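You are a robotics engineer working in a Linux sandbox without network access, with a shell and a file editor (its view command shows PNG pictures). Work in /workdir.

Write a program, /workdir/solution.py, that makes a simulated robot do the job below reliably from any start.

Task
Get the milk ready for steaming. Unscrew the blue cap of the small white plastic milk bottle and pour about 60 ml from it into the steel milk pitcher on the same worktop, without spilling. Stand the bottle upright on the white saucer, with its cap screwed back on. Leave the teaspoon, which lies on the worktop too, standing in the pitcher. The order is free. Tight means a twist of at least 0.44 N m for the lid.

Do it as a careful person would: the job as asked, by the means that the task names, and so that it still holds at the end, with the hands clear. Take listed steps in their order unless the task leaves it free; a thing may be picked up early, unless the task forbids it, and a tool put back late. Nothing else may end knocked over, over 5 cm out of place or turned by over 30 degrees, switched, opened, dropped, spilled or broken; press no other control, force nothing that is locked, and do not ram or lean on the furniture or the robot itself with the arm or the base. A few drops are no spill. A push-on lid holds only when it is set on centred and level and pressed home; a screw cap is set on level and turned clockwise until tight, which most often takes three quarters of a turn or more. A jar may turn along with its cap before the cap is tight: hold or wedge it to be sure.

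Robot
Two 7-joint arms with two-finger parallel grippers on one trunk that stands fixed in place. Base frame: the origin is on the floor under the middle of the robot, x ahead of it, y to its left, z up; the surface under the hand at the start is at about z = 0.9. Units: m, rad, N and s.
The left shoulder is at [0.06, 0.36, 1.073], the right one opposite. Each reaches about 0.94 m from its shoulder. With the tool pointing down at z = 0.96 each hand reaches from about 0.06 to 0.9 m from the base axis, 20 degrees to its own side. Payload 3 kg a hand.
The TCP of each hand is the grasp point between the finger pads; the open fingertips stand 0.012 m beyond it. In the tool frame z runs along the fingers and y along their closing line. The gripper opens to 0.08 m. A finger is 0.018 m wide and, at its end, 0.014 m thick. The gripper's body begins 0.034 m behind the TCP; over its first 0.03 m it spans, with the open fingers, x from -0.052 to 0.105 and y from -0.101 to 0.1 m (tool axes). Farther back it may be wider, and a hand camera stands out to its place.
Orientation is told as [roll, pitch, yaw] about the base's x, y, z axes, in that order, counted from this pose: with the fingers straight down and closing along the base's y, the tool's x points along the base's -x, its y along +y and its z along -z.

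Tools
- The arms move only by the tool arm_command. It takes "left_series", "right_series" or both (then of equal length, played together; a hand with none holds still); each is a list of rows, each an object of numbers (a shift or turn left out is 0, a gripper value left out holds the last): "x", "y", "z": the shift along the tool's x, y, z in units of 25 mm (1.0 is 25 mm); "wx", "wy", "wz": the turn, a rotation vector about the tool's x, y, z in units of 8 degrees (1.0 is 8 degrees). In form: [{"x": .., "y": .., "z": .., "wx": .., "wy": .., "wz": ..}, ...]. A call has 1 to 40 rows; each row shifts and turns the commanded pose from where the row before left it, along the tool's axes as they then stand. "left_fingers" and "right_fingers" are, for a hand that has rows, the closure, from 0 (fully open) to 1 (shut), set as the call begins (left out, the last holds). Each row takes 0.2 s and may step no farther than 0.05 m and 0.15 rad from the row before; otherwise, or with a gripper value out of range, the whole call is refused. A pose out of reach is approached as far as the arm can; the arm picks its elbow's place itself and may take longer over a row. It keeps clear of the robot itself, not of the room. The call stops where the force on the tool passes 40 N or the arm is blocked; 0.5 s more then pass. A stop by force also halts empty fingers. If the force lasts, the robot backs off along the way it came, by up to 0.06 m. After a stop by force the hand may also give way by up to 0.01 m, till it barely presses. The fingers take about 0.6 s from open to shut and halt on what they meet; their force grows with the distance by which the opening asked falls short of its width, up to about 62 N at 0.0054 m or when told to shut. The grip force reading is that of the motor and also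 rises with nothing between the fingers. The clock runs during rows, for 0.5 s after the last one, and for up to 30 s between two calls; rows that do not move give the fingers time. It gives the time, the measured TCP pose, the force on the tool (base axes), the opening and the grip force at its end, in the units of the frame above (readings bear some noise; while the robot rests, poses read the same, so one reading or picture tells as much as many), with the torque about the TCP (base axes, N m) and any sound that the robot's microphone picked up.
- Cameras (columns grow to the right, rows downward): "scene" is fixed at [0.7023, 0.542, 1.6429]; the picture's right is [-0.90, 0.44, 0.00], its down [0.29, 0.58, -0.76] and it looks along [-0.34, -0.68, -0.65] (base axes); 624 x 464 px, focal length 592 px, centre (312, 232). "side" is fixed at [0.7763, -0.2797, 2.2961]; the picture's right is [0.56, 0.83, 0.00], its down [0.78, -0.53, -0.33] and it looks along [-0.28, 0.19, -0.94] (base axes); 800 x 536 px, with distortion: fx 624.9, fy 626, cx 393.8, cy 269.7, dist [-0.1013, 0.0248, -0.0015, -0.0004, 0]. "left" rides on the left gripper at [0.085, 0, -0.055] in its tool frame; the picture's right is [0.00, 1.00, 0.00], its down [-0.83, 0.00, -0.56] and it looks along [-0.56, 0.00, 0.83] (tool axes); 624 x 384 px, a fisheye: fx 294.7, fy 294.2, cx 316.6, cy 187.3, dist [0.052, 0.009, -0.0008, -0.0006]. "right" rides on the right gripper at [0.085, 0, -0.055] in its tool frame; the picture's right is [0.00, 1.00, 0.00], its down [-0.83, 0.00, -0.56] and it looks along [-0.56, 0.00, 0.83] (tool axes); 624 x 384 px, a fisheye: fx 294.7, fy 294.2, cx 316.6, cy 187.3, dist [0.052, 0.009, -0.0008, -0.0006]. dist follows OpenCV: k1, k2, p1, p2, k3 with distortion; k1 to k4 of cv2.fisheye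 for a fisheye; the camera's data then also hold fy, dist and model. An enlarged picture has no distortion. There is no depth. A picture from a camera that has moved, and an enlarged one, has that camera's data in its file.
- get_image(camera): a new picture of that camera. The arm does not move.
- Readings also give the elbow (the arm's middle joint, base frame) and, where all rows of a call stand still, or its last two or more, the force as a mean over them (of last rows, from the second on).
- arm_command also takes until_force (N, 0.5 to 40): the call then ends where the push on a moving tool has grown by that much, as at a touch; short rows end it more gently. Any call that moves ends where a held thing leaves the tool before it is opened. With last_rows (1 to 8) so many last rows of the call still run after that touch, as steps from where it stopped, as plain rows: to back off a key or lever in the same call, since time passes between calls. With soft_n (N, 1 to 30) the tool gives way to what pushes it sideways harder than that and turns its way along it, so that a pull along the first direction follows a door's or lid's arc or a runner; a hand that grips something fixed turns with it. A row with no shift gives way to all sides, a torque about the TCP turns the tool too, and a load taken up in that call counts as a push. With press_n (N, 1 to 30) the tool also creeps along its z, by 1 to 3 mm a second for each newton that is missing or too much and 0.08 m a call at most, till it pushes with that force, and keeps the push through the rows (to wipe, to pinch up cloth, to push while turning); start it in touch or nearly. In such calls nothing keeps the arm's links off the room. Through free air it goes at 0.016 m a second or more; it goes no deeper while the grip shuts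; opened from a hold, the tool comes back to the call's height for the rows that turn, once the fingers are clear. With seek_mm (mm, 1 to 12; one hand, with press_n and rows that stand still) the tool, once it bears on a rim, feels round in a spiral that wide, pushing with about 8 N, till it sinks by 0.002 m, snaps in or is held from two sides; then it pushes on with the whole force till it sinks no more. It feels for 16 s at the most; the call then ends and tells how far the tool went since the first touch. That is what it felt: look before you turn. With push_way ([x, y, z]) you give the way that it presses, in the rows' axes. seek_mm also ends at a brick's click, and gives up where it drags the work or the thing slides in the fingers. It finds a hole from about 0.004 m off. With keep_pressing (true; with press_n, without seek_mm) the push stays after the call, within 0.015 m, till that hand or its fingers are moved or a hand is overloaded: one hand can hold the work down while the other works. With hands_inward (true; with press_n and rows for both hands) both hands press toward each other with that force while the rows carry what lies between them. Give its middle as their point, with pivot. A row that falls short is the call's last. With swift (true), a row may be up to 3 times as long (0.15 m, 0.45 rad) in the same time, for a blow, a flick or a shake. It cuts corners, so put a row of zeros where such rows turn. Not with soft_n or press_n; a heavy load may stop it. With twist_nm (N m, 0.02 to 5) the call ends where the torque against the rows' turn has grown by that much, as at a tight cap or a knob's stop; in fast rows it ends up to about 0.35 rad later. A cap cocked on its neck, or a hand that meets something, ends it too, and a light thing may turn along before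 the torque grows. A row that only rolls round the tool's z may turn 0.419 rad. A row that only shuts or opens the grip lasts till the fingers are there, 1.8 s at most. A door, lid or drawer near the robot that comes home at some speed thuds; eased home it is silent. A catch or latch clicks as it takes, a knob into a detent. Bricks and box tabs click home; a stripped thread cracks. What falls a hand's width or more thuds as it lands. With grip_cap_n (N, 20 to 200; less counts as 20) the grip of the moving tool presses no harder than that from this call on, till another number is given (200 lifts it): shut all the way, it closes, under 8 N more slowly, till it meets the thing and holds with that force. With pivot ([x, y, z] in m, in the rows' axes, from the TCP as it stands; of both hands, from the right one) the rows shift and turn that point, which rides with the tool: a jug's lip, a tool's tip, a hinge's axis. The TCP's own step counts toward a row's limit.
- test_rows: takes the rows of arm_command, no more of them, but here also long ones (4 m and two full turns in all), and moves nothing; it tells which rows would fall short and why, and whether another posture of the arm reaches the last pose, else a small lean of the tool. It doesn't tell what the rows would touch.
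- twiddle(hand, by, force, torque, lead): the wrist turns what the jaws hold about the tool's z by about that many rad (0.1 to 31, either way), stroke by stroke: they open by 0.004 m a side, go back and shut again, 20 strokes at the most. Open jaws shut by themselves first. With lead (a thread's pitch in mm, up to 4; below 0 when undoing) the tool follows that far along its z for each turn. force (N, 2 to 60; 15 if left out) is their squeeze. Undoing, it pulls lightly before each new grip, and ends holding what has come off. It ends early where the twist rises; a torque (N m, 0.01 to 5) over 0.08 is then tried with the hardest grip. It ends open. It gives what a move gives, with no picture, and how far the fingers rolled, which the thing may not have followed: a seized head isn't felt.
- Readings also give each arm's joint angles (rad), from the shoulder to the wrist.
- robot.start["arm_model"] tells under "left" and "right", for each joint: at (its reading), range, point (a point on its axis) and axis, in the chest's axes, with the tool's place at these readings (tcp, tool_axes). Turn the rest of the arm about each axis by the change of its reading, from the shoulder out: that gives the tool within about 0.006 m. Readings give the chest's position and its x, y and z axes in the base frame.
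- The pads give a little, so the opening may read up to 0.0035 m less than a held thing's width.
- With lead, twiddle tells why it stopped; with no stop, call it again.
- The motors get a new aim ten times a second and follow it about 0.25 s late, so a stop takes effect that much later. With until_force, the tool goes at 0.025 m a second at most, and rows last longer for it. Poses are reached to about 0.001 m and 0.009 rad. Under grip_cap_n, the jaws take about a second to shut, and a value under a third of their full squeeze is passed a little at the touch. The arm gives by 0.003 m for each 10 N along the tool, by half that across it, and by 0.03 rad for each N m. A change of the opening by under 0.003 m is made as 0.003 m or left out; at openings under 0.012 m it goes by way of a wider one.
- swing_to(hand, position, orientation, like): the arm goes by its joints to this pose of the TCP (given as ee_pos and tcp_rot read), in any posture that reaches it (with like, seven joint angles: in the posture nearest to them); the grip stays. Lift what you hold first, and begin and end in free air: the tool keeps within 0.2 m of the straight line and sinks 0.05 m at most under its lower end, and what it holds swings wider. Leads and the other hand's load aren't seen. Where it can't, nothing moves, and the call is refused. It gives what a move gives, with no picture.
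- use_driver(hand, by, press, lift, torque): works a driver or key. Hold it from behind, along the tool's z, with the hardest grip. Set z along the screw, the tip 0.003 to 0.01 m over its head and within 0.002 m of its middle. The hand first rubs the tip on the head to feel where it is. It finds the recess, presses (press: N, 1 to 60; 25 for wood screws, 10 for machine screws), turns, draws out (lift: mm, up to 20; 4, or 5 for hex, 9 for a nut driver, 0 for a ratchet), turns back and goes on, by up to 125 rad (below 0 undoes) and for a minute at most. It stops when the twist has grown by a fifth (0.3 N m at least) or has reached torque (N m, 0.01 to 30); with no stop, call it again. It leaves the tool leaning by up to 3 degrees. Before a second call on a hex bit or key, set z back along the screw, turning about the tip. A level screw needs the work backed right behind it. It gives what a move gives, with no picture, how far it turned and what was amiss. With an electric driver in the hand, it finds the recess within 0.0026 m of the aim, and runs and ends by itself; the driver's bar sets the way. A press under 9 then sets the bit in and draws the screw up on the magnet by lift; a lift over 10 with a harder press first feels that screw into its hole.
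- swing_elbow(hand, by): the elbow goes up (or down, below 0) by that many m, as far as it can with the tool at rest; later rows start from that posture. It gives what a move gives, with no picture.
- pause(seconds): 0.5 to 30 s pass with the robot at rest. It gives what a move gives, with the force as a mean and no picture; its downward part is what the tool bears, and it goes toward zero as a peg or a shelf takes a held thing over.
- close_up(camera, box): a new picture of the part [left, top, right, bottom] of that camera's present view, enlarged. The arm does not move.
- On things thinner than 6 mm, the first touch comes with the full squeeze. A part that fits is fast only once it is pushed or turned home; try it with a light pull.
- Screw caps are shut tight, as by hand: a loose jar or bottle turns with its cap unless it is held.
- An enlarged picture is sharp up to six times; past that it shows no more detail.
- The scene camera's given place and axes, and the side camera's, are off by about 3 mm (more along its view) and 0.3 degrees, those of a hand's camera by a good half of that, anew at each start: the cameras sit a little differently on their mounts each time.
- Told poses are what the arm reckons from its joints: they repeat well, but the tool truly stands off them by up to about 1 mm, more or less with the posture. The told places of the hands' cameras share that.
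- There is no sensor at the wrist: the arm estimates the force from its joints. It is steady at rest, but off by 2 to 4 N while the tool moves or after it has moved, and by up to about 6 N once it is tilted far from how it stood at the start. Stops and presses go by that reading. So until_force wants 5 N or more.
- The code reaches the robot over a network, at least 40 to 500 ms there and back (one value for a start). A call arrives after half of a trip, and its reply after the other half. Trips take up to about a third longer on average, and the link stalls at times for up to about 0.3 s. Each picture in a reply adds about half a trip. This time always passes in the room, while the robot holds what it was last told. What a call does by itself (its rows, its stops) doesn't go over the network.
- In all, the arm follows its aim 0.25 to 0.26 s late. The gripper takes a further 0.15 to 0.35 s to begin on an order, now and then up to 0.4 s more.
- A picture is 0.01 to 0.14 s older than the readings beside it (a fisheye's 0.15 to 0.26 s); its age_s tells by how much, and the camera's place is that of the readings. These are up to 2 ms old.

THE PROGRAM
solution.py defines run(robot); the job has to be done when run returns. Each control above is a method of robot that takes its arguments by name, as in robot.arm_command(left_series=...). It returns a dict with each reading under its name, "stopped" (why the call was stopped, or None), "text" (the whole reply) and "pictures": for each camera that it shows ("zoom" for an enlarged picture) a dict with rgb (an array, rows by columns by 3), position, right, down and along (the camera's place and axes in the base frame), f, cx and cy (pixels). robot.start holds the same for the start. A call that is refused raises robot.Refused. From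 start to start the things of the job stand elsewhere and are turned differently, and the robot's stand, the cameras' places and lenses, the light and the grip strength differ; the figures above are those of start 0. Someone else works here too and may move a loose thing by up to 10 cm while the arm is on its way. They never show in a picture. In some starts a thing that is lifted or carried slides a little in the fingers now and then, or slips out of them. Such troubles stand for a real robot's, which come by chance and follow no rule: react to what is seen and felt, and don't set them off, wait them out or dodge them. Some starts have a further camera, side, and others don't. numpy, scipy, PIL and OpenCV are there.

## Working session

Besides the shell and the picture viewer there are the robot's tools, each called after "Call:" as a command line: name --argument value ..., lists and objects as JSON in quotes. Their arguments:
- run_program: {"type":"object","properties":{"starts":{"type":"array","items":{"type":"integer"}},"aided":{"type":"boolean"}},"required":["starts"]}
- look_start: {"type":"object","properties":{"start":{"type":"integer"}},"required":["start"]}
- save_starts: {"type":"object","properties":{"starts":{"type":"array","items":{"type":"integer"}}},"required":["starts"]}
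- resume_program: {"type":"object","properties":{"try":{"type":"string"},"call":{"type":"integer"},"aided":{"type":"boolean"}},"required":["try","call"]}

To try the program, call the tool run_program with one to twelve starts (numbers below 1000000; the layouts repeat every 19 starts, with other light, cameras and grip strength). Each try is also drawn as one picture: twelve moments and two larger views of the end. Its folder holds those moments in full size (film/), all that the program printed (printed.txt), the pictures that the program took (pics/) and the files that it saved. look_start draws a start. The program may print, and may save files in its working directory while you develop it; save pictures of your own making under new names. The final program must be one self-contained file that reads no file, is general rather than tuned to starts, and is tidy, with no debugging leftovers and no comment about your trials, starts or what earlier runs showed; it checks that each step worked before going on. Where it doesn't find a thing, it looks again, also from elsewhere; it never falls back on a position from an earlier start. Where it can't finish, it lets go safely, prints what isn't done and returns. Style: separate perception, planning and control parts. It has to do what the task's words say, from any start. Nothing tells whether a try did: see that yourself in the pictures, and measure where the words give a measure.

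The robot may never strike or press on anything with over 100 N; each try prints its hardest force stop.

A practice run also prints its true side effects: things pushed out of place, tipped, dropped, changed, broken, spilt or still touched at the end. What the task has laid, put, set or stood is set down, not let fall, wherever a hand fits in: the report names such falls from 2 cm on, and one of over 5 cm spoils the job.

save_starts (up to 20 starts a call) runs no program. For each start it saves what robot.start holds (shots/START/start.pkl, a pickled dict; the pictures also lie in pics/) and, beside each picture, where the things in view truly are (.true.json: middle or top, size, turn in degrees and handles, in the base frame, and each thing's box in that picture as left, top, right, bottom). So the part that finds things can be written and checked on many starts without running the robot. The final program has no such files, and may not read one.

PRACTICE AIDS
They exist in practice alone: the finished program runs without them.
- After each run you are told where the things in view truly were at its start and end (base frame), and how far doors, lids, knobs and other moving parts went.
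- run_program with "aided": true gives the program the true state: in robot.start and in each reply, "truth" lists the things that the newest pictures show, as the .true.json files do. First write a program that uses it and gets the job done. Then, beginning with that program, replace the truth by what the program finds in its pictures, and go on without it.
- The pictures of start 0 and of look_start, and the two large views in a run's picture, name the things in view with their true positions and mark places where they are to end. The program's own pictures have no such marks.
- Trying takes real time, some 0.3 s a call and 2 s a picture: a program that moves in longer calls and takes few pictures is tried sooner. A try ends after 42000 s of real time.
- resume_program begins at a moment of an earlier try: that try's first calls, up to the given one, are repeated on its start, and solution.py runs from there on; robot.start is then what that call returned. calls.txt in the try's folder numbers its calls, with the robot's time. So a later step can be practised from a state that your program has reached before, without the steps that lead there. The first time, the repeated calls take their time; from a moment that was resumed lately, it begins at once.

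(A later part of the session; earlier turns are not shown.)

```bash
cd /workdir/runs/024_start31015; grep -v "refine\|get_image\|close_up" log.txt | cut -c1-230 | head -90
```

```text
      T milk bottle [0.77, -0.132, 0.987] 167.0 1
      T milk pitcher [0.581, 0.135, 0.948] 29.0 0
      T saucer [0.77, -0.132, 0.909] -69.0 0
      T teaspoon [0.892, 0.211, 0.907] 70.0 0
   choose ('left', array([ 0.7502,  0.2323,  1.2   , -0.1828,  0.    ,  0.    ]), 0.04, 1) 0.3 s
165 t=301.0 find/go arm_command {left: 18} | l [0.7506, 0.2326, 1.2005] [-0.002, -0.004, -0.18] F[-0.8, -0.4, -0.2] g0.0699 0.0 el[0.29, 0.32, 1.3] 
      T lid [0.769, -0.131, 1.059] 169.0 1
168 t=306.3 park/travel arm_command {left: 20} | l [0.3806, 0.4804, 1.4014] [-0.002, 0.0, -0.002] F[-1.5, -1.3, 0.2] g0.0699 0.0 el[-0.02, 0.37, 1.39] 
   choose ('left', array([ 0.8324,  0.2095,  0.9154, -3.4851,  0.    ,  0.3491]), 4.78, 4) 3.2 s
170 t=316.5 approach/go arm_command {left: 40} | l [0.8383, 0.2009, 1.1595] [-0.002, 0.344, 2.84] F[-0.7, -1.4, 0.2] g0.0699 0.0 el[0.31, 0.32, 1.28] 
171 t=318.9 approach/go arm_command {left: 9} | l [0.8785, 0.1908, 1.0559] [-0.002, 0.344, 2.8] F[-1.7, -2.0, -0.9] g0.0699 0.0 el[0.35, 0.32, 1.22] 
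174 t=321.6 rake_spoon/approach arm_command {left: 5, left_fingers: 1.0, grip_cap_n: 200} | l [0.8785, 0.1909, 1.0558] [-0.002, 0.344, 2.8] F[-1.9, -1.6, -1.2] g0.0 40.5 el[0.35, 0.32, 1.22] 
175 t=323.8 rake_spoon/approach arm_command {left: 8} | l [0.8964, 0.1819, 0.9402] [-0.003, 0.351, 2.782] F[-0.5, -2.9, -0.3] g0.0 41.1 el[0.37, 0.31, 1.16] 
180 t=327.6 rake_spoon/approach arm_command {left: 8} | l [0.8768, 0.1879, 1.0567] [0.007, 0.349, 2.785] F[-1.3, -2.1, -2.1] g0.0 40.6 el[0.35, 0.31, 1.22] 
   choose ('left', array([ 0.7474,  0.2326,  1.2   , -0.1831,  0.    ,  0.    ]), 0.02, 1) 0.3 s
182 t=336.4 find/go arm_command {left: 40} | l [0.7427, 0.229, 1.1999] [0.009, 0.066, -0.803] F[-1.3, -1.7, -0.8] g0.0 40.6 el[0.3, 0.3, 1.29] 
183 t=338.8 find/go arm_command {left: 9} | l [0.7476, 0.2337, 1.1994] [-0.005, -0.002, -0.185] F[-1.1, -1.1, -0.8] g0.0 41.0 el[0.29, 0.3, 1.3] 
   choose ('left', array([ 0.8318,  0.2094,  0.9154, -3.4883,  0.    ,  0.3491]), 4.84, 4) 3.1 s
187 t=349.3 approach/go arm_command {left: 40} | l [0.8465, 0.1959, 1.1601] [-0.002, 0.346, 2.82] F[-1.8, -1.0, -1.1] g0.0 41.1 el[0.32, 0.32, 1.27] 
188 t=351.5 approach/go arm_command {left: 8} | l [0.8776, 0.1895, 1.0553] [-0.002, 0.344, 2.796] F[-0.7, -1.4, -0.5] g0.0 41.0 el[0.35, 0.32, 1.22] 
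191 t=353.6 rake_spoon/approach arm_command {left: 5, left_fingers: 1.0, grip_cap_n: 200} | l [0.8775, 0.1896, 1.0552] [-0.002, 0.344, 2.796] F[-0.8, -1.6, -0.5] g0.0 40.7 el[0.35, 0.32, 1.22] 
192 t=355.8 rake_spoon/approach arm_command {left: 8} | l [0.8964, 0.1823, 0.94] [0.007, 0.346, 2.791] F[-0.7, -1.4, -0.7] g0.0 40.4 el[0.37, 0.31, 1.16] 
198 t=361.2 rake_spoon arm_command {until_force: 5.0, left: 15} | l [0.8957, 0.1825, 0.9147] [-0.004, 0.347, 2.78] F[-1.7, -1.9, 0.6] g0.0 40.2 el[0.37, 0.31, 1.15] | STOP stopped in row 15 (left hand): the force on the tool chang
    {'stopped in row 15 (left hand)': "the force on the tool changed by as much as was asked; the commanded pose now lies on the row's line, as far along as the tool got"} [[0.19, -0.21, 0.16]]
199 t=362.4 rake_spoon arm_command {left: 3} | l [0.8955, 0.1824, 0.9158] [-0.004, 0.347, 2.78] F[-2.1, -1.7, -0.2] g0.0 40.5 el[0.37, 0.31, 1.15] 
200 t=366.6 rake_spoon arm_command {until_force: 12.0, left: 18} | l [0.832, 0.2069, 0.9152] [-0.005, 0.347, 2.78] F[-0.7, -1.4, -2.6] g0.0 40.7 el[0.34, 0.34, 1.24] 
      T teaspoon [0.841, 0.237, 0.907] 44.0 13
201 t=368.0 rake_spoon arm_command {left: 4} | l [0.8313, 0.2064, 0.9502] [-0.004, 0.347, 2.78] F[-1.1, -2.1, -0.8] g0.0 40.8 el[0.33, 0.34, 1.26] 
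   choose ('left', array([ 0.7505,  0.2389,  1.2   , -0.1734,  0.    ,  0.    ]), 0.01, 1) 0.3 s
203 t=376.7 find/go arm_command {left: 40} | l [0.7383, 0.2368, 1.1999] [0.0, 0.11, -1.244] F[-1.5, 0.1, 0.1] g0.0 41.0 el[0.29, 0.3, 1.3] 
204 t=379.9 find/go arm_command {left: 13} | l [0.7497, 0.2382, 1.1993] [0.003, 0.002, -0.171] F[-0.3, -0.5, -1.5] g0.0 40.3 el[0.29, 0.31, 1.3] 
208 t=385.9 park/travel arm_command {left: 20} | l [0.3794, 0.4809, 1.398] [0.0, 0.0, -0.001] F[-1.2, -1.4, 0.1] g0.0 40.5 el[-0.03, 0.41, 1.38] 
   choose ('left', array([ 0.7521,  0.2504,  1.2   , -0.1569,  0.    ,  0.    ]), 0.12, 1) 0.3 s
210 t=390.2 find/go arm_command {left: 18} | l [0.753, 0.2499, 1.2023] [0.0, -0.002, -0.155] F[-1.3, -0.8, 0.6] g0.0 40.5 el[0.29, 0.31, 1.3] 
213 t=395.2 park/travel arm_command {left: 20} | l [0.3799, 0.481, 1.3984] [-0.007, -0.004, -0.006] F[0.3, -1.0, -1.4] g0.0 40.3 el[-0.03, 0.41, 1.38] 
   choose ('left', array([ 0.7778,  0.2458,  0.9149, -0.4443,  0.    , -0.2618]), 4.16, 4) 2.5 s
215 t=402.1 approach/go arm_command {left: 26} | l [0.8466, 0.2175, 1.0533] [-0.002, -0.26, -0.438] F[-2.2, 0.1, 0.6] g0.0 40.7 el[0.32, 0.29, 1.25] 
218 t=404.2 rake_spoon/approach arm_command {left: 5, left_fingers: 1.0, grip_cap_n: 200} | l [0.8466, 0.2175, 1.0535] [-0.002, -0.258, -0.438] F[-2.1, 0.1, 0.5] g0.0 40.9 el[0.32, 0.29, 1.25] 
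219 t=406.4 rake_spoon/approach arm_command {left: 8} | l [0.8463, 0.2137, 0.9395] [0.002, -0.265, -0.447] F[-2.4, -1.5, 0.5] g0.0 40.8 el[0.34, 0.29, 1.23] 
222 t=410.6 rake_spoon arm_command {until_force: 5.0, left: 15} | l [0.8429, 0.2118, 0.9142] [0.0, -0.263, -0.466] F[-0.7, -1.6, 0.1] g0.0 40.9 el[0.34, 0.28, 1.22] | STOP stopped in row 15 (left hand): the force on the tool chang
    {'stopped in row 15 (left hand)': "the force on the tool changed by as much as was asked; the commanded pose now lies on the row's line, as far along as the tool got"} [[0.2, -0.02, -0.05]]
223 t=412.1 rake_spoon arm_command {left: 3} | l [0.8431, 0.212, 0.9151] [0.0, -0.263, -0.466] F[-0.8, -0.6, -0.3] g0.0 40.4 el[0.34, 0.28, 1.22] 
224 t=416.4 rake_spoon arm_command {until_force: 12.0, left: 19} | l [0.7753, 0.2436, 0.915] [0.0, -0.265, -0.466] F[-0.6, -0.1, -1.1] g0.0 40.5 el[0.3, 0.29, 1.28] 
      T teaspoon [0.813, 0.27, 0.907] 12.0 0
225 t=417.9 rake_spoon arm_command {left: 4} | l [0.7755, 0.2443, 0.9497] [0.0, -0.263, -0.466] F[-1.5, -1.3, -0.2] g0.0 40.5 el[0.29, 0.3, 1.3] 
   choose ('left', array([ 0.7517,  0.264 ,  1.2   , -0.1377,  0.    ,  0.    ]), 0.0, 1) 0.3 s
227 t=422.4 find/go arm_command {left: 19} | l [0.7526, 0.2625, 1.2002] [0.002, 0.003, -0.136] F[0.4, -1.7, -0.7] g0.0 40.3 el[0.29, 0.31, 1.3] 
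231 t=428.4 park/travel arm_command {left: 20} | l [0.3803, 0.48, 1.4002] [0.005, -0.004, -0.001] F[-1.3, -0.6, -1.3] g0.0 41.2 el[-0.03, 0.42, 1.38] 
   choose ('left', array([ 0.7562,  0.2765,  1.2   , -0.1192,  0.    ,  0.    ]), 0.22, 1) 0.3 s
233 t=432.7 find/go arm_command {left: 18} | l [0.7558, 0.2755, 1.1987] [-0.005, 0.007, -0.122] F[-2.6, 0.7, -0.2] g0.0 40.8 el[0.29, 0.31, 1.3] 
236 t=437.8 park/travel arm_command {left: 20} | l [0.3788, 0.4798, 1.3989] [-0.004, -0.003, 0.002] F[-1.3, -2.8, 0.3] g0.0 40.9 el[-0.03, 0.42, 1.38] 
   choose ('left', array([ 0.8005,  0.211 ,  0.9154, -1.361 ,  0.    ,  0.3491]), 4.03, 4) 2.2 s
238 t=444.5 approach/go arm_command {left: 26} | l [0.7865, 0.2812, 1.0552] [0.002, 0.353, -1.362] F[-1.3, -0.4, -2.7] g0.0 40.7 el[0.33, 0.28, 1.24] 
241 t=446.6 rake_spoon/approach arm_command {left: 5, left_fingers: 1.0, grip_cap_n: 200} | l [0.7864, 0.2812, 1.0554] [0.002, 0.353, -1.362] F[-1.4, -0.5, -2.7] g0.0 40.4 el[0.32, 0.28, 1.24] 
242 t=448.8 rake_spoon/approach arm_command {left: 8} | l [0.7874, 0.2781, 0.9402] [0.0, 0.345, -1.354] F[1.0, 0.6, -0.9] g0.0 40.8 el[0.33, 0.27, 1.22] 
245 t=452.9 rake_spoon arm_command {until_force: 5.0, left: 15} | l [0.7889, 0.2798, 0.9149] [0.0, 0.351, -1.367] F[-0.2, -0.5, 1.6] g0.0 39.9 el[0.34, 0.26, 1.22] | STOP stopped in row 15 (left hand): the force on the tool change
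    {'stopped in row 15 (left hand)': "the force on the tool changed by as much as was asked; the commanded pose now lies on the row's line, as far along as the tool got"} [[-0.01, 0.02, 0.04]]
246 t=454.1 rake_spoon arm_command {left: 3} | l [0.789, 0.2798, 0.9157] [0.0, 0.351, -1.367] F[-0.7, -0.1, 1.3] g0.0 40.8 el[0.34, 0.26, 1.22] 
247 t=458.3 rake_spoon arm_command {until_force: 12.0, left: 18} | l [0.8019, 0.2122, 0.9154] [0.0, 0.353, -1.367] F[-1.4, -0.1, -1.1] g0.0 40.5 el[0.35, 0.25, 1.17] 
      T teaspoon [0.831, 0.217, 0.907] 41.0 18
248 t=459.7 rake_spoon arm_command {left: 4} | l [0.8025, 0.2125, 0.9503] [0.0, 0.351, -1.367] F[-1.4, -0.5, 0.2] g0.0 41.0 el[0.35, 0.25, 1.18] 
   choose ('left', array([ 0.7478,  0.2352,  1.2   , -0.1793,  0.    ,  0.    ]), 0.0, 1) 0.5 s
250 t=466.7 find/go arm_command {left: 31} | l [0.7478, 0.2344, 1.2001] [0.002, 0.004, -0.18] F[-2.1, -0.6, 0.1] g0.0 40.6 el[0.29, 0.29, 1.3] 
```

```bash
cd /workdir/runs; grep -h "T teaspoon" 0*/log.txt | awk '{print $NF}' | sort -n | uniq -c | head -40
```

```text
     90 0
     25 1
      7 2
      5 3
     11 4
     20 5
      8 6
      4 7
      1 8
      2 9
      1 10
      6 11
     21 13
      4 15
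      1 17
     22 18
      8 19
      6 20
      2 21
      2 28
      2 29
      2 30
      1 32
      8 35
      2 37
      1 42
      1 48
      1 50
      1 60
      1 64
      1 65
      8 66
      4 67
      4 68
      6 69
      1 70
      1 71
      2 72
      1 73
      7 77
```

```bash
cd /workdir/dev; cat s_b.py s_c.py
```

```text
# ===================================================================================== perception

def blur(image, sigma):
    return cv2.GaussianBlur(image, (0, 0), sigma)


class View:
    """A picture with its camera's place and lens. `trim` corrects the camera's mounting."""

    def __init__(self, picture, camera, trim):
        self.picture, self.camera = picture, camera
        self.mount(trim)
        rgb = picture['rgb'].astype(np.float32)
        self.grey = np.log(rgb.mean(2) + 10)
        self.blue = (rgb[..., 2] - rgb[..., 0]) / (rgb[..., 2] + rgb[..., 0] + 20)
        self.free = np.zeros(self.grey.shape, np.uint8)
        self.free[2:-2, 2:-2] = 1

    def mount(self, trim):
        axes = np.array([self.picture[key] for key in ('right', 'down', 'along')], float).T
        self.position = np.asarray(self.picture['position'], float) + axes @ trim[:3]
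        self.axes = axes @ turn(trim[3:], 1.0)

    def hide(self, balls):
        """Leaves out the parts of the picture that these balls (x, y, z, radius) cover."""
        for ball in balls:
            way = ball[:3] - self.position
            reach = np.linalg.norm(way)
            if reach > 1.1 * ball[3] and way @ self.axes[:, 2] > ball[3] * (self.picture.get('model') != 'fisheye'):
                across = unit(np.cross(way, self.axes[:, 2] + 0.01 * self.axes[:, 0]))
                circle = level(np.arange(0, 2 * np.pi, 0.3))[:, :2] @ [across, np.cross(way / reach, across)]
                edge = self.project(ball[:3] + circle * ball[3] / np.sqrt(1 - (ball[3] / reach) ** 2))
                cv2.fillPoly(self.free, [np.clip(edge, -1e4, 1e4).astype(np.int32)], 0)
        return self

    def project(self, points):
        lens = self.picture
        x, y, z = np.moveaxis((points - self.position) @ self.axes, -1, 0)
        if lens.get('model') == 'fisheye':
            radius = np.hypot(x, y)
            angle = np.arctan2(radius, z)
            scale = angle * np.polyval([*lens['dist'][::-1], 1.0], angle ** 2) / np.maximum(radius, 1e-9)
        else:
            scale = 1 / np.maximum(z, 1e-6)
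        return np.stack([lens['cx'] + lens['f'] * x * scale,
                         lens['cy'] + lens.get('fy', lens['f']) * y * scale], -1)

    def sample(self, image, points):
        """The image's values at a 2-D array of points, and which of these are in sight."""
        pixels = np.clip(self.project(points), -1e4, 1e4).astype(np.float32)
        values = cv2.remap(image, pixels, None, cv2.INTER_LINEAR, borderMode=cv2.BORDER_REPLICATE)
        return values, cv2.remap(self.free, pixels, None, cv2.INTER_NEAREST) > 0

    def pixel_size(self, point):
        return np.linalg.norm(point - self.position) / self.picture['f']


class Grid:
    """A horizontal raster with rows along x and columns along y."""

    def __init__(self, low, high, step):
        self.low, self.step = np.array(low[:2], float), step
        self.xy = np.stack(np.meshgrid(*[np.arange(a, b, step) for a, b in zip(low[:2], high)],
                                       indexing='ij'), -1)
        self.shape = self.xy.shape[:2]

    def points(self, z):
        return np.dstack([self.xy, np.full(self.shape, z)])

    def cells(self, points):
        index = np.rint((points[..., :2] - self.low) / self.step).astype(int)
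        return tuple(np.moveaxis(np.clip(index, 0, np.array(self.shape) - 1), -1, 0))


WORKTOP = Grid((0.2, -0.7), (1.1, 0.6), 0.0015)


def grain(view):
    """The worktop's speckle as this view would show it from straight above, at unit contrast."""
    flat, inside = view.sample(view.grey, WORKTOP.points(TABLE))
    band = blur(flat, 1.2) - blur(flat, 4)
    return band / np.sqrt(blur(band * band, 4) + 1e-4) * cv2.erode(inside.astype(np.uint8), np.ones((7, 7)))


def match_grain(first, second, half=14, reach=7):
    """Pairs of raster cells at which two grain images show the same patch."""
    pairs = []
    edge = half + reach
    for row, col in itertools.product(*[range(edge, size - edge, 3 * half) for size in first.shape]):
        patch = first[row - half:row + half + 1, col - half:col + half + 1]
        window = second[row - edge:row + edge + 1, col - edge:col + edge + 1]
        if not (patch.all() and window.all()):
            continue
        score = cv2.matchTemplate(window, patch, cv2.TM_CCOEFF_NORMED)
        i, j = np.unravel_index(score.argmax(), score.shape)
        if score[i, j] > 0.6 and 0 < i < 2 * reach and 0 < j < 2 * reach:
            shift = [i + vertex(*score[i - 1:i + 2, j]), j + vertex(*score[i, j - 1:j + 2])]
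            pairs.append([(row, col), np.add((row, col), shift) - reach])
    return np.reshape(pairs, (-1, 2, 2))


def vertex(before, peak, after):
    """Where, from -0.5 to 0.5, the parabola through three samples peaks."""
    return np.clip(0.5 * (after - before) / np.maximum(2 * peak - before - after, 1e-9), -0.5, 0.5)


def calibrate(views):
    """The mounting error of each hand camera, from patches of the worktop seen in several views."""
    grains = [grain(view) for view in views]
    owners, spots = [], []
    for i, j in itertools.combinations(range(len(views)), 2):
        pairs = match_grain(grains[i], grains[j])
        owners += [(i, j)] * len(pairs)
        spots += list(WORKTOP.low + pairs * WORKTOP.step)
    if len(spots) < 50:
        return {hand: np.zeros(6) for hand in HANDS}
    owners = np.array(owners)
    spots = np.dstack([spots, np.full(owners.shape, TABLE)])
    spread = np.r_[np.tile([0.002] * 3 + [0.003] * 3, 2), np.tile([0.0003] * 3 + [0.0005] * 3, len(views))]
    rays = spots - np.array([view.position for view in views])[owners]

    def misfit(scaled):
        errors = (scaled * spread).reshape(-1, 6)
        origins, turns = [], []
        for view, own in zip(views, errors[2:]):
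            trim = errors[HANDS.index(view.camera)] + own
            origins.append(view.position + view.axes @ trim[:3])
            turns.append(view.axes @ trim[3:])
        origin, ray = np.array(origins)[owners], rays + np.cross(np.array(turns)[owners], rays)
        hit = origin[..., :2] + ray[..., :2] * (TABLE - origin[..., 2:]) / ray[..., 2:]
        gap = (hit[:, 0] - hit[:, 1]).ravel() / 0.0005
        return np.r_[gap / (1 + gap ** 2) ** 0.25, scaled]

    errors = least_squares(misfit, np.zeros(len(spread))).x * spread
    return dict(zip(HANDS, errors[:12].reshape(2, 6)))


def disc(radius):
    size = 2 * int(radius / WORKTOP.step) + 1
    return cv2.getStructuringElement(cv2.MORPH_ELLIPSE, (size, size))


def bare_worktop(views):
    """The cells of the worktop at which two views from well apart show the same speckle."""
    grains = [grain(view) for view in views]
    power = [blur(image * image, 6) + 0.1 for image in grains]
    agreement = np.zeros(WORKTOP.shape, np.float32)
    for i, j in itertools.combinations(range(len(views)), 2):
        if np.linalg.norm(views[i].position - views[j].position) > 0.1:
            agreement = np.maximum(agreement, blur(grains[i] * grains[j], 6) / np.sqrt(power[i] * power[j]))
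    return agreement > 0.55


def worktop_span(bare):
    """The x of the worktop's front and back edge."""
    central = np.abs(WORKTOP.xy[0, :, 1]) < 0.25
    breaks = np.flatnonzero(np.r_[True, bare[1:-1, central].mean(1) < 0.4, True])
    longest = np.diff(breaks).argmax()
    return WORKTOP.xy[breaks[longest:longest + 2], 0, 0]


def map_worktop(bare, places):
    """Two maps of distances, the given places left aside: to anything that isn't bare worktop, and
    to the clutter at its sides."""
    taken = cv2.morphologyEx(1 - bare.astype(np.uint8), cv2.MORPH_CLOSE, disc(0.018))
    taken = cv2.morphologyEx(taken, cv2.MORPH_OPEN, disc(0.013))
    for place in places:
        taken[np.linalg.norm(WORKTOP.xy - place[:2], axis=-1) < 0.07] = 0
    front, back = worktop_span(bare)
    x = WORKTOP.xy[..., 0]
    taken[x < front] = 1
    _, labels = cv2.connectedComponents(taken * ((x > front + 0.025) & (x < back - 0.025)))
    clutter = np.isin(labels, labels[:, [0, -1]]) & (labels > 0)
    return [cv2.distanceTransform(1 - mask.astype(np.uint8), cv2.DIST_L2, 5) * WORKTOP.step
            for mask in (taken, clutter)]
CAP_RADIUS, CAP_HEIGHT, CAP_TOP = 0.021, 0.016, 0.156
BOTTLE_RADIUS, BOTTLE_HEIGHT, LIP_RADIUS = 0.036, 0.153, 0.018
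BOTTLE_PROFILE = ([0, 0.1, 0.112, 0.123, 0.133, 0.139, 0.14, BOTTLE_HEIGHT],
                  [BOTTLE_RADIUS, BOTTLE_RADIUS, 0.033, 0.027, CAP_RADIUS, CAP_RADIUS, LIP_RADIUS, LIP_RADIUS])
SPOON_TIP = np.array([0.07, 0, 0.0105])
RIM_RADIUS, RIM_HEIGHT = 0.031, 0.097
SAUCER_RADIUS, SAUCER_HEIGHT = 0.06, 0.017
ROUND_TOPS = {'bottle': (CAP_RADIUS, CAP_TOP), 'pitcher': (RIM_RADIUS, RIM_HEIGHT),
              'saucer': (SAUCER_RADIUS, SAUCER_HEIGHT), 'cap': (CAP_RADIUS, CAP_HEIGHT)}


def ring(radius, z, angles=np.linspace(-np.pi, np.pi, 90, endpoint=False)):
    return level(angles) * np.reshape(radius, (-1, 1)) + z * Z


def rim(start, end, count):
    """A stretch of the pitcher's rim; the spout is at angle 0."""
    angles = np.linspace(start, end, count)
    return ring(np.interp(np.degrees(np.abs(wrap(angles))), [0, 5, 10, 15, 20, 25, 32],
                          [0.0388, 0.0382, 0.0366, 0.0346, 0.033, 0.032, 0.0309]), RIM_HEIGHT, angles)


def spoon_height(along):
    """How high a lying spoon is, so far from its middle toward the bowl."""
    return np.interp(along, [-0.07, -0.055, -0.04, 0.018, 0.07], [0.002, 0.002, 0.0035, 0.013, 0.0105])


def spoon_half_width(along):
    return np.maximum(np.interp(along, [-0.06, -0.03, 0.018], [0.0042, 0.0037, 0.0018]),
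                      0.0141 * np.sqrt(np.clip(1 - ((along - 0.0487) / 0.0217) ** 2, 0, 1)))


def bottle_half_width(along):
    """The radius of the closed bottle, so far from its middle toward the cap."""
    return np.maximum(np.interp(along + CAP_TOP / 2, *BOTTLE_PROFILE), CAP_RADIUS)


def flanks(half_width, height, *stretches):
    """Both sides of each stretch of a long thing that lies along x."""
    return [[np.stack([along, side * half_width(along), height(along)], -1) for side in (1, -1)]
            for along in (np.linspace(*stretch, 22) for stretch in stretches)]


# The edges that each thing shows, in its own frame, grouped in parts that must all be seen.
OUTLINES = {
    'bottle': [[ring(CAP_RADIUS - 0.0003, CAP_TOP - 0.0003)]],
    'saucer': [[ring(SAUCER_RADIUS, SAUCER_HEIGHT)]],
    'pitcher': [[rim(start, start + 2 * np.pi / 3, 40)] for start in (np.pi / 3, np.pi, -np.pi / 3)],
    'spoon': flanks(spoon_half_width, spoon_height, (-0.066, -0.026), (-0.024, 0.018), (0.029, 0.069)),
    'lying bottle': flanks(bottle_half_width, lambda along: np.full_like(along, BOTTLE_RADIUS),
                           (-0.07, 0.02), (0.026, 0.052), (0.058, 0.076)),
    'cap': [[ring(CAP_RADIUS - 0.0003, CAP_HEIGHT - 0.0003)]],
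}


def edge_field(image, sigma):
    """Edge directions as doubled angles, of length near 1 where an edge outdoes the usual texture."""
    down, across = np.gradient(blur(image, sigma))
    power = down ** 2 + across ** 2
    usual = np.median(np.r_[power[power > 1e-9], 1e-9])
    field = np.dstack([across ** 2 - down ** 2, 2 * across * down]) / (power + 4 * usual)[..., None]
    return field.astype(np.float32)


def fine_detail(view):
    """Contrast finer than the worktop's speckle, as polished steel shows it."""
    power = blur((blur(view.grey, 0.7) - blur(view.grey, 1.6)) ** 2, 1.5)
    return np.log1p(power / (np.median(power) + 1e-9))


def colour_fit(name, view):
    """From 0 to 1 for each pixel: how well its colour suits the thing's top."""
    if name in ('bottle', 'cap'):
        return np.clip(view.blue / 0.2, 0, 1)
    if name == 'saucer':
        return np.clip((view.grey - np.float32(np.percentile(view.grey, 20))) / 0.6, 0, 1)
    return np.ones_like(view.grey)


def mosaic(views, plane, feature, sharpness):
    """The mean of a feature over the views that see each point, the closest views counting most."""
    total, weights = 0, 1e-3
    for view in views:
        reach = np.linalg.norm(plane - view.position, axis=-1)
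        seen = view.sample(view.grey, plane)[1]
        weight = (seen * (0.001 * view.picture['f'] / reach) ** sharpness)[..., None]
        total, weights = total + np.atleast_3d(feature(view)) * weight, weights + weight
    return (total / weights).astype(np.float32)


def round_top_score(name, views, grid):
    radius, height = ROUND_TOPS[name]
    plane = grid.points(TABLE + height)
    field = mosaic(views, plane, lambda view: edge_field(view.sample(view.grey, plane)[0], 0.7), 2)
    colour = mosaic(views, plane, lambda view: view.sample(colour_fit(name, view), plane)[0], 2)
    cells = np.arange(-int(radius / grid.step) - 4, int(radius / grid.step) + 5)
    offset = cells[None] + 1j * cells[:, None]
    band = np.exp(-0.5 * (np.abs(offset) - radius / grid.step) ** 2)
    kernel = band / band.sum() * np.exp(2j * np.angle(offset))
    edges = cv2.filter2D(field[..., 0], -1, kernel.real) + cv2.filter2D(field[..., 1], -1, kernel.imag)
    return edges * blur(colour, 0.4 * radius / grid.step) ** 2, np.zeros(grid.shape)


def mean_over(mask, image):
    return cv2.filter2D(image, -1, mask / mask.sum())


def spoon_fit(detail, along, across):
    """A spoon is a shiny bowl and a shiny handle with plain worktop around them."""
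    outside = np.maximum(np.abs(across) - spoon_half_width(along), np.abs(along) - 0.07)
    bowl, handle, around = [mean_over(mask, detail[..., 0]) for mask in (
        (outside < 0) & (along > 0.028), (outside < 0.001) & (along < 0.028), (outside > 0.008) & (outside < 0.018))]
    return np.minimum(bowl - around, 2 * (handle - around))


def lying_bottle_fit(colours, along, across):
    """A lying bottle is a blue cap on a white body with darker worktop around them."""
    outside = np.maximum(np.abs(across) - bottle_half_width(along), np.abs(along) - CAP_TOP / 2)
    cap, around = (outside < 0) & (along > 0.056), (outside > 0.002) & (outside < 0.01) & (along > 0)
    blue, white = colours[..., 0], colours[..., 1]
    return (mean_over(cap, blue) * (1 - mean_over((outside > 0.002) & (outside < 0.008) & (along > 0.056), blue))
            * (mean_over((outside < 0) & (along < 0.055), white) - 0.5 * mean_over(around, white)))


def long_thing_score(name, views, grid):
    """For each cell, how well a long thing fits there when turned best, and that turn."""
    height, feature, fit = {
        'spoon': (0.008, fine_detail, spoon_fit),
        'lying bottle': (BOTTLE_RADIUS, lambda view: np.dstack([colour_fit('cap', view), colour_fit('saucer', view)]),
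                         lying_bottle_fit)}[name]
    plane = grid.points(TABLE + height)
    image = mosaic(views, plane, lambda view: view.sample(feature(view), plane)[0], 4)
    y, x = np.meshgrid(*[np.arange(-0.09, 0.0901, grid.step)] * 2)
    yaws = np.arange(-np.pi, np.pi, np.pi / 36)
    scores = [fit(image, x * np.cos(yaw) + y * np.sin(yaw), y * np.cos(yaw) - x * np.sin(yaw)) for yaw in yaws]
    return np.max(scores, 0), yaws[np.argmax(scores, 0)]


def search(name, views, low, high, count=4):
    """The likeliest places (x, y, z, yaw) of a thing on the worktop between two corners."""
    grid = Grid(np.subtract(low[:2], 0.09), np.add(high[:2], 0.09), 0.00125 if name in ROUND_TOPS else 0.002)
    score, yaws = (round_top_score if name in ROUND_TOPS else long_thing_score)(name, views, grid)
    score[((grid.xy < low[:2]) | (grid.xy > high[:2])).any(-1)] = -1
    places = []
    for _ in range(count):
        cell = np.unravel_index(score.argmax(), score.shape)
        places.append(np.r_[grid.xy[cell], TABLE, yaws[cell]])
        score[np.linalg.norm(grid.xy - grid.xy[cell], axis=-1) < 0.04] = -1
    return places


def outline_score(view, parts):
    """A function that tells, for many poses of an outline, how well the picture's edges run along it."""
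    field = edge_field(view.grey, 0.8)

    def score(turns, origins, tolerance):
        soft = blur(field, max(tolerance / view.pixel_size(origins[0] + turns[0] @ parts[0][0][0]), 0.8))
        scores = []
        for lines in parts:
            points = np.concatenate(lines) @ turns.transpose(0, 2, 1) + origins[:, None]
            tangents = np.concatenate([np.gradient(line, axis=0) for line in lines]) @ turns.transpose(0, 2, 1)
            way = view.project(points + 0.1 * tangents) - view.project(points)
            doubled = 2 * np.arctan2(way[..., 1], way[..., 0])
            edges, inside = view.sample(soft, points)
            along = -(edges[..., 0] * np.cos(doubled) + edges[..., 1] * np.sin(doubled))
            scores.append((along * inside).sum(1) / np.maximum(inside.sum(1), 0.5 * inside.shape[1]))
        return 0.5 * (np.mean(scores, 0) + np.min(scores, 0))

    return score


def border_score(view, borders, facing):
    """A function that tells, for many poses of a round thing, how well its borders show in a picture."""

    def score(turns, origins, tolerance):
        pixel = view.pixel_size(origins[0])
        width, total = max(tolerance, 1.2 * pixel), 0
        for image, radius, z, middle, half, (out, up) in borders:
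            angles = facing + np.radians(np.linspace(middle - half, middle + half, 40))
            soft = blur(view.blue / 0.15 if image == 'blue' else view.grey / 0.3, 0.7 * width / pixel)
            sides = [ring(radius + step * out, z + step * up, angles) @ turns.transpose(0, 2, 1) + origins[:, None]
                     for step in (-width, width)]
            total += np.tanh(view.sample(soft, sides[0])[0] - view.sample(soft, sides[1])[0]).mean(1)
        return total / len(borders)

    return score


def best_pose(score, axes, origin, moves, reaches, steps=(0.001, 0.0004, 0.00016)):
    """The best pose, and its score, within so many steps along each of the moves (shift and turn)."""
    for step in steps:
        twists = step * np.array(list(itertools.product(*[range(-n, n + 1) for n in reaches]))) @ moves
        turns = Rotation.from_rotvec(twists[:, 3:]).as_matrix() @ axes
        best = score(turns, origin + twists[:, :3], 0.6 * step).argmax()
        axes, origin, reaches = turns[best], origin + twists[best, :3], np.minimum(reaches, 3)
    return axes, origin, score(axes[None], origin[None], 0)[0]


def refine(name, view, place):
    """The place near this one at which a thing's outline fits a close view, and how well (0 to 1)."""
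    parts, long, moves = OUTLINES[name], name not in ROUND_TOPS, np.diag([1, 1, 0, 0, 0, 20])[[0, 1, 5]]
    score = outline_score(view, parts)
    axes, origin, fit = max((best_pose(score, turn(Z, place[3] + flip), place[:3], moves, [7, 7, 5 * long])
                             for flip in (0, np.pi)[:1 + long]), key=lambda found: found[2])
    if name == 'pitcher':
        turned = best_pose(outline_score(view, [sum(parts, [])]), axes, origin, moves[2:], [157], [0.001])[0]
        rival = best_pose(score, turned, origin, moves, [1, 1, 0])
        axes, origin, fit = rival if rival[2] > fit + 0.06 else (axes, origin, fit)
    colour, seen = view.sample(colour_fit(name, view), origin + parts[0][0][None] * [0.8, 0.8, 1])
    return np.r_[origin, bearing(axes[:, 0])], fit * (colour * seen).sum() / max(seen.sum(), 1)


# Arcs at which a round thing's picture changes: the picture (blue or grey), radius, height over the
# thing's top, middle and half-width in degrees from the camera's side, and the way (out, up) it fades.
CAP_TOP_BORDERS = [('blue', 0.0205, 0, 180, 70, (1, 0)), ('grey', 0.0205, 0, 0, 60, (1, 0))]
BORDERS = {
    'cap': CAP_TOP_BORDERS + [('blue', CAP_RADIUS, -CAP_HEIGHT, 0, 60, (0, -1))],
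    'bottle': CAP_TOP_BORDERS + [('blue', CAP_RADIUS, -0.0203, 0, 60, (0, -1))],
    'body': [('grey', 0.0164, 0, 0, 90, (-1, 0)), ('grey', 0.0164, 0, 180, 90, (-1, 0)),
             ('blue', 0.018, -0.014, 0, 65, (-1, 0)), ('blue', 0.0205, -0.0185, 0, 80, (1, 0))],
}


def cap_shows(view, lip):
    """Whether the bottle's mouth is covered by the blue cap."""
    return np.median(view.sample(view.blue, lip + ring(0.008, 0)[None])[0]) > 0.12


def locate_held(name, view, axes, origin, hinge):
    """The pose near this one of a round thing that may have slid and swung about the fingers' closing line."""
    if name == 'body' and cap_shows(view, origin):
        axes, top, fit = locate_held('bottle', view, axes, origin, hinge)
        return axes, top - (CAP_TOP - BOTTLE_HEIGHT) * axes[:, 2], fit
    sight = unit(origin - view.position)
    across = unit(np.cross(sight, hinge))
    depth = 25 * np.linalg.norm(origin - view.position)
    moves = np.vstack([np.c_[[across, np.cross(sight, across), depth * sight], np.zeros((3, 3))],
                       np.r_[0, 0, 0, 40 * hinge]])
    score = border_score(view, BORDERS[name], bearing(-sight @ axes))
    origin = best_pose(score, axes, origin, moves, [12, 12, 4, 0], [0.001])[1]
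    swung, origin, fit = best_pose(score, axes, origin, moves, [3, 3, 2, 4], [0.001, 0.0004, 0.00016, 0.00006])
    too_slight_to_tell = name == 'bottle' and swung[:, 2] @ axes[:, 2] > np.cos(0.05)
    return axes if too_slight_to_tell else swung, origin, fit


def handle_contrast(view, pitcher):
    """How clearly a spoon's handle crosses the plain milk, in a view from over the pitcher."""
    grid = Grid(pitcher[:2] - 0.04, pitcher[:2] + 0.04, 0.0005)
    grey = view.sample(view.grey, grid.points(TABLE + RIM_HEIGHT))[0]
    inner = np.linalg.norm(grid.xy - pitcher[:2], axis=-1) < 0.017
    across, along = np.meshgrid(*[np.arange(-0.012, 0.0121, grid.step)] * 2)
    best = 0
    for yaw in np.arange(0, np.pi, np.pi / 24):
        u, v = along * np.cos(yaw) + across * np.sin(yaw), across * np.cos(yaw) - along * np.sin(yaw)
        bands = [(np.abs(u) < 0.008) & (np.abs(v - offset) < 0.001) for offset in (-0.005, 0, 0.005)]
        left, middle, right = [cv2.filter2D(grey, -1, band / band.sum()) for band in bands]
        ridge = np.maximum(np.minimum(left, right) - middle, middle - np.maximum(left, right))
        best = max(best, ridge[inner].max())
    return best


def wall_radius(height):
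    """The pitcher's inner radius at this height over the worktop."""
    return np.interp(height, [0.02, 0.042, 0.052, 0.062, 0.082, RIM_HEIGHT],
                     [0.041, 0.0384, 0.0368, 0.0349, 0.031, 0.0304])


def milk_below(height):
    """The ml that the pitcher holds up to this height, give or take a constant."""
    heights = np.linspace(0, height, 200)
    return np.mean(np.pi * wall_radius(heights) ** 2) * height * 1e6


def milk_level(view, pitcher, low, high):
    """The height, between two bounds, of the line where the milk meets the pitcher's far wall."""
    heights = np.arange(low - 0.002, high + 0.002, 0.0001)
    angles = bearing(pitcher[:3] - view.position) + np.radians(np.linspace(-60, 60, 120))
    wall = pitcher[:3] + level(angles) * wall_radius(heights)[:, None, None] + heights[:, None, None] * Z
    grey, seen = view.sample(view.grey, wall)
    sight = view.position - wall
    crossing = wall + sight * (pitcher[2] + RIM_HEIGHT - wall[..., 2:]) / sight[..., 2:]
    seen &= np.linalg.norm((crossing - pitcher[:3])[..., :2], axis=-1) < RIM_RADIUS - 0.003
    slope = np.gradient(cv2.GaussianBlur(grey, (0, 0), sigmaX=3, sigmaY=3), axis=0)
    score = ((np.tanh(np.abs(slope) / 0.015) * seen).sum(1) / np.maximum(seen.sum(1), 30))[20:-20]
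    return heights[20 + score.argmax()], score.max()
```

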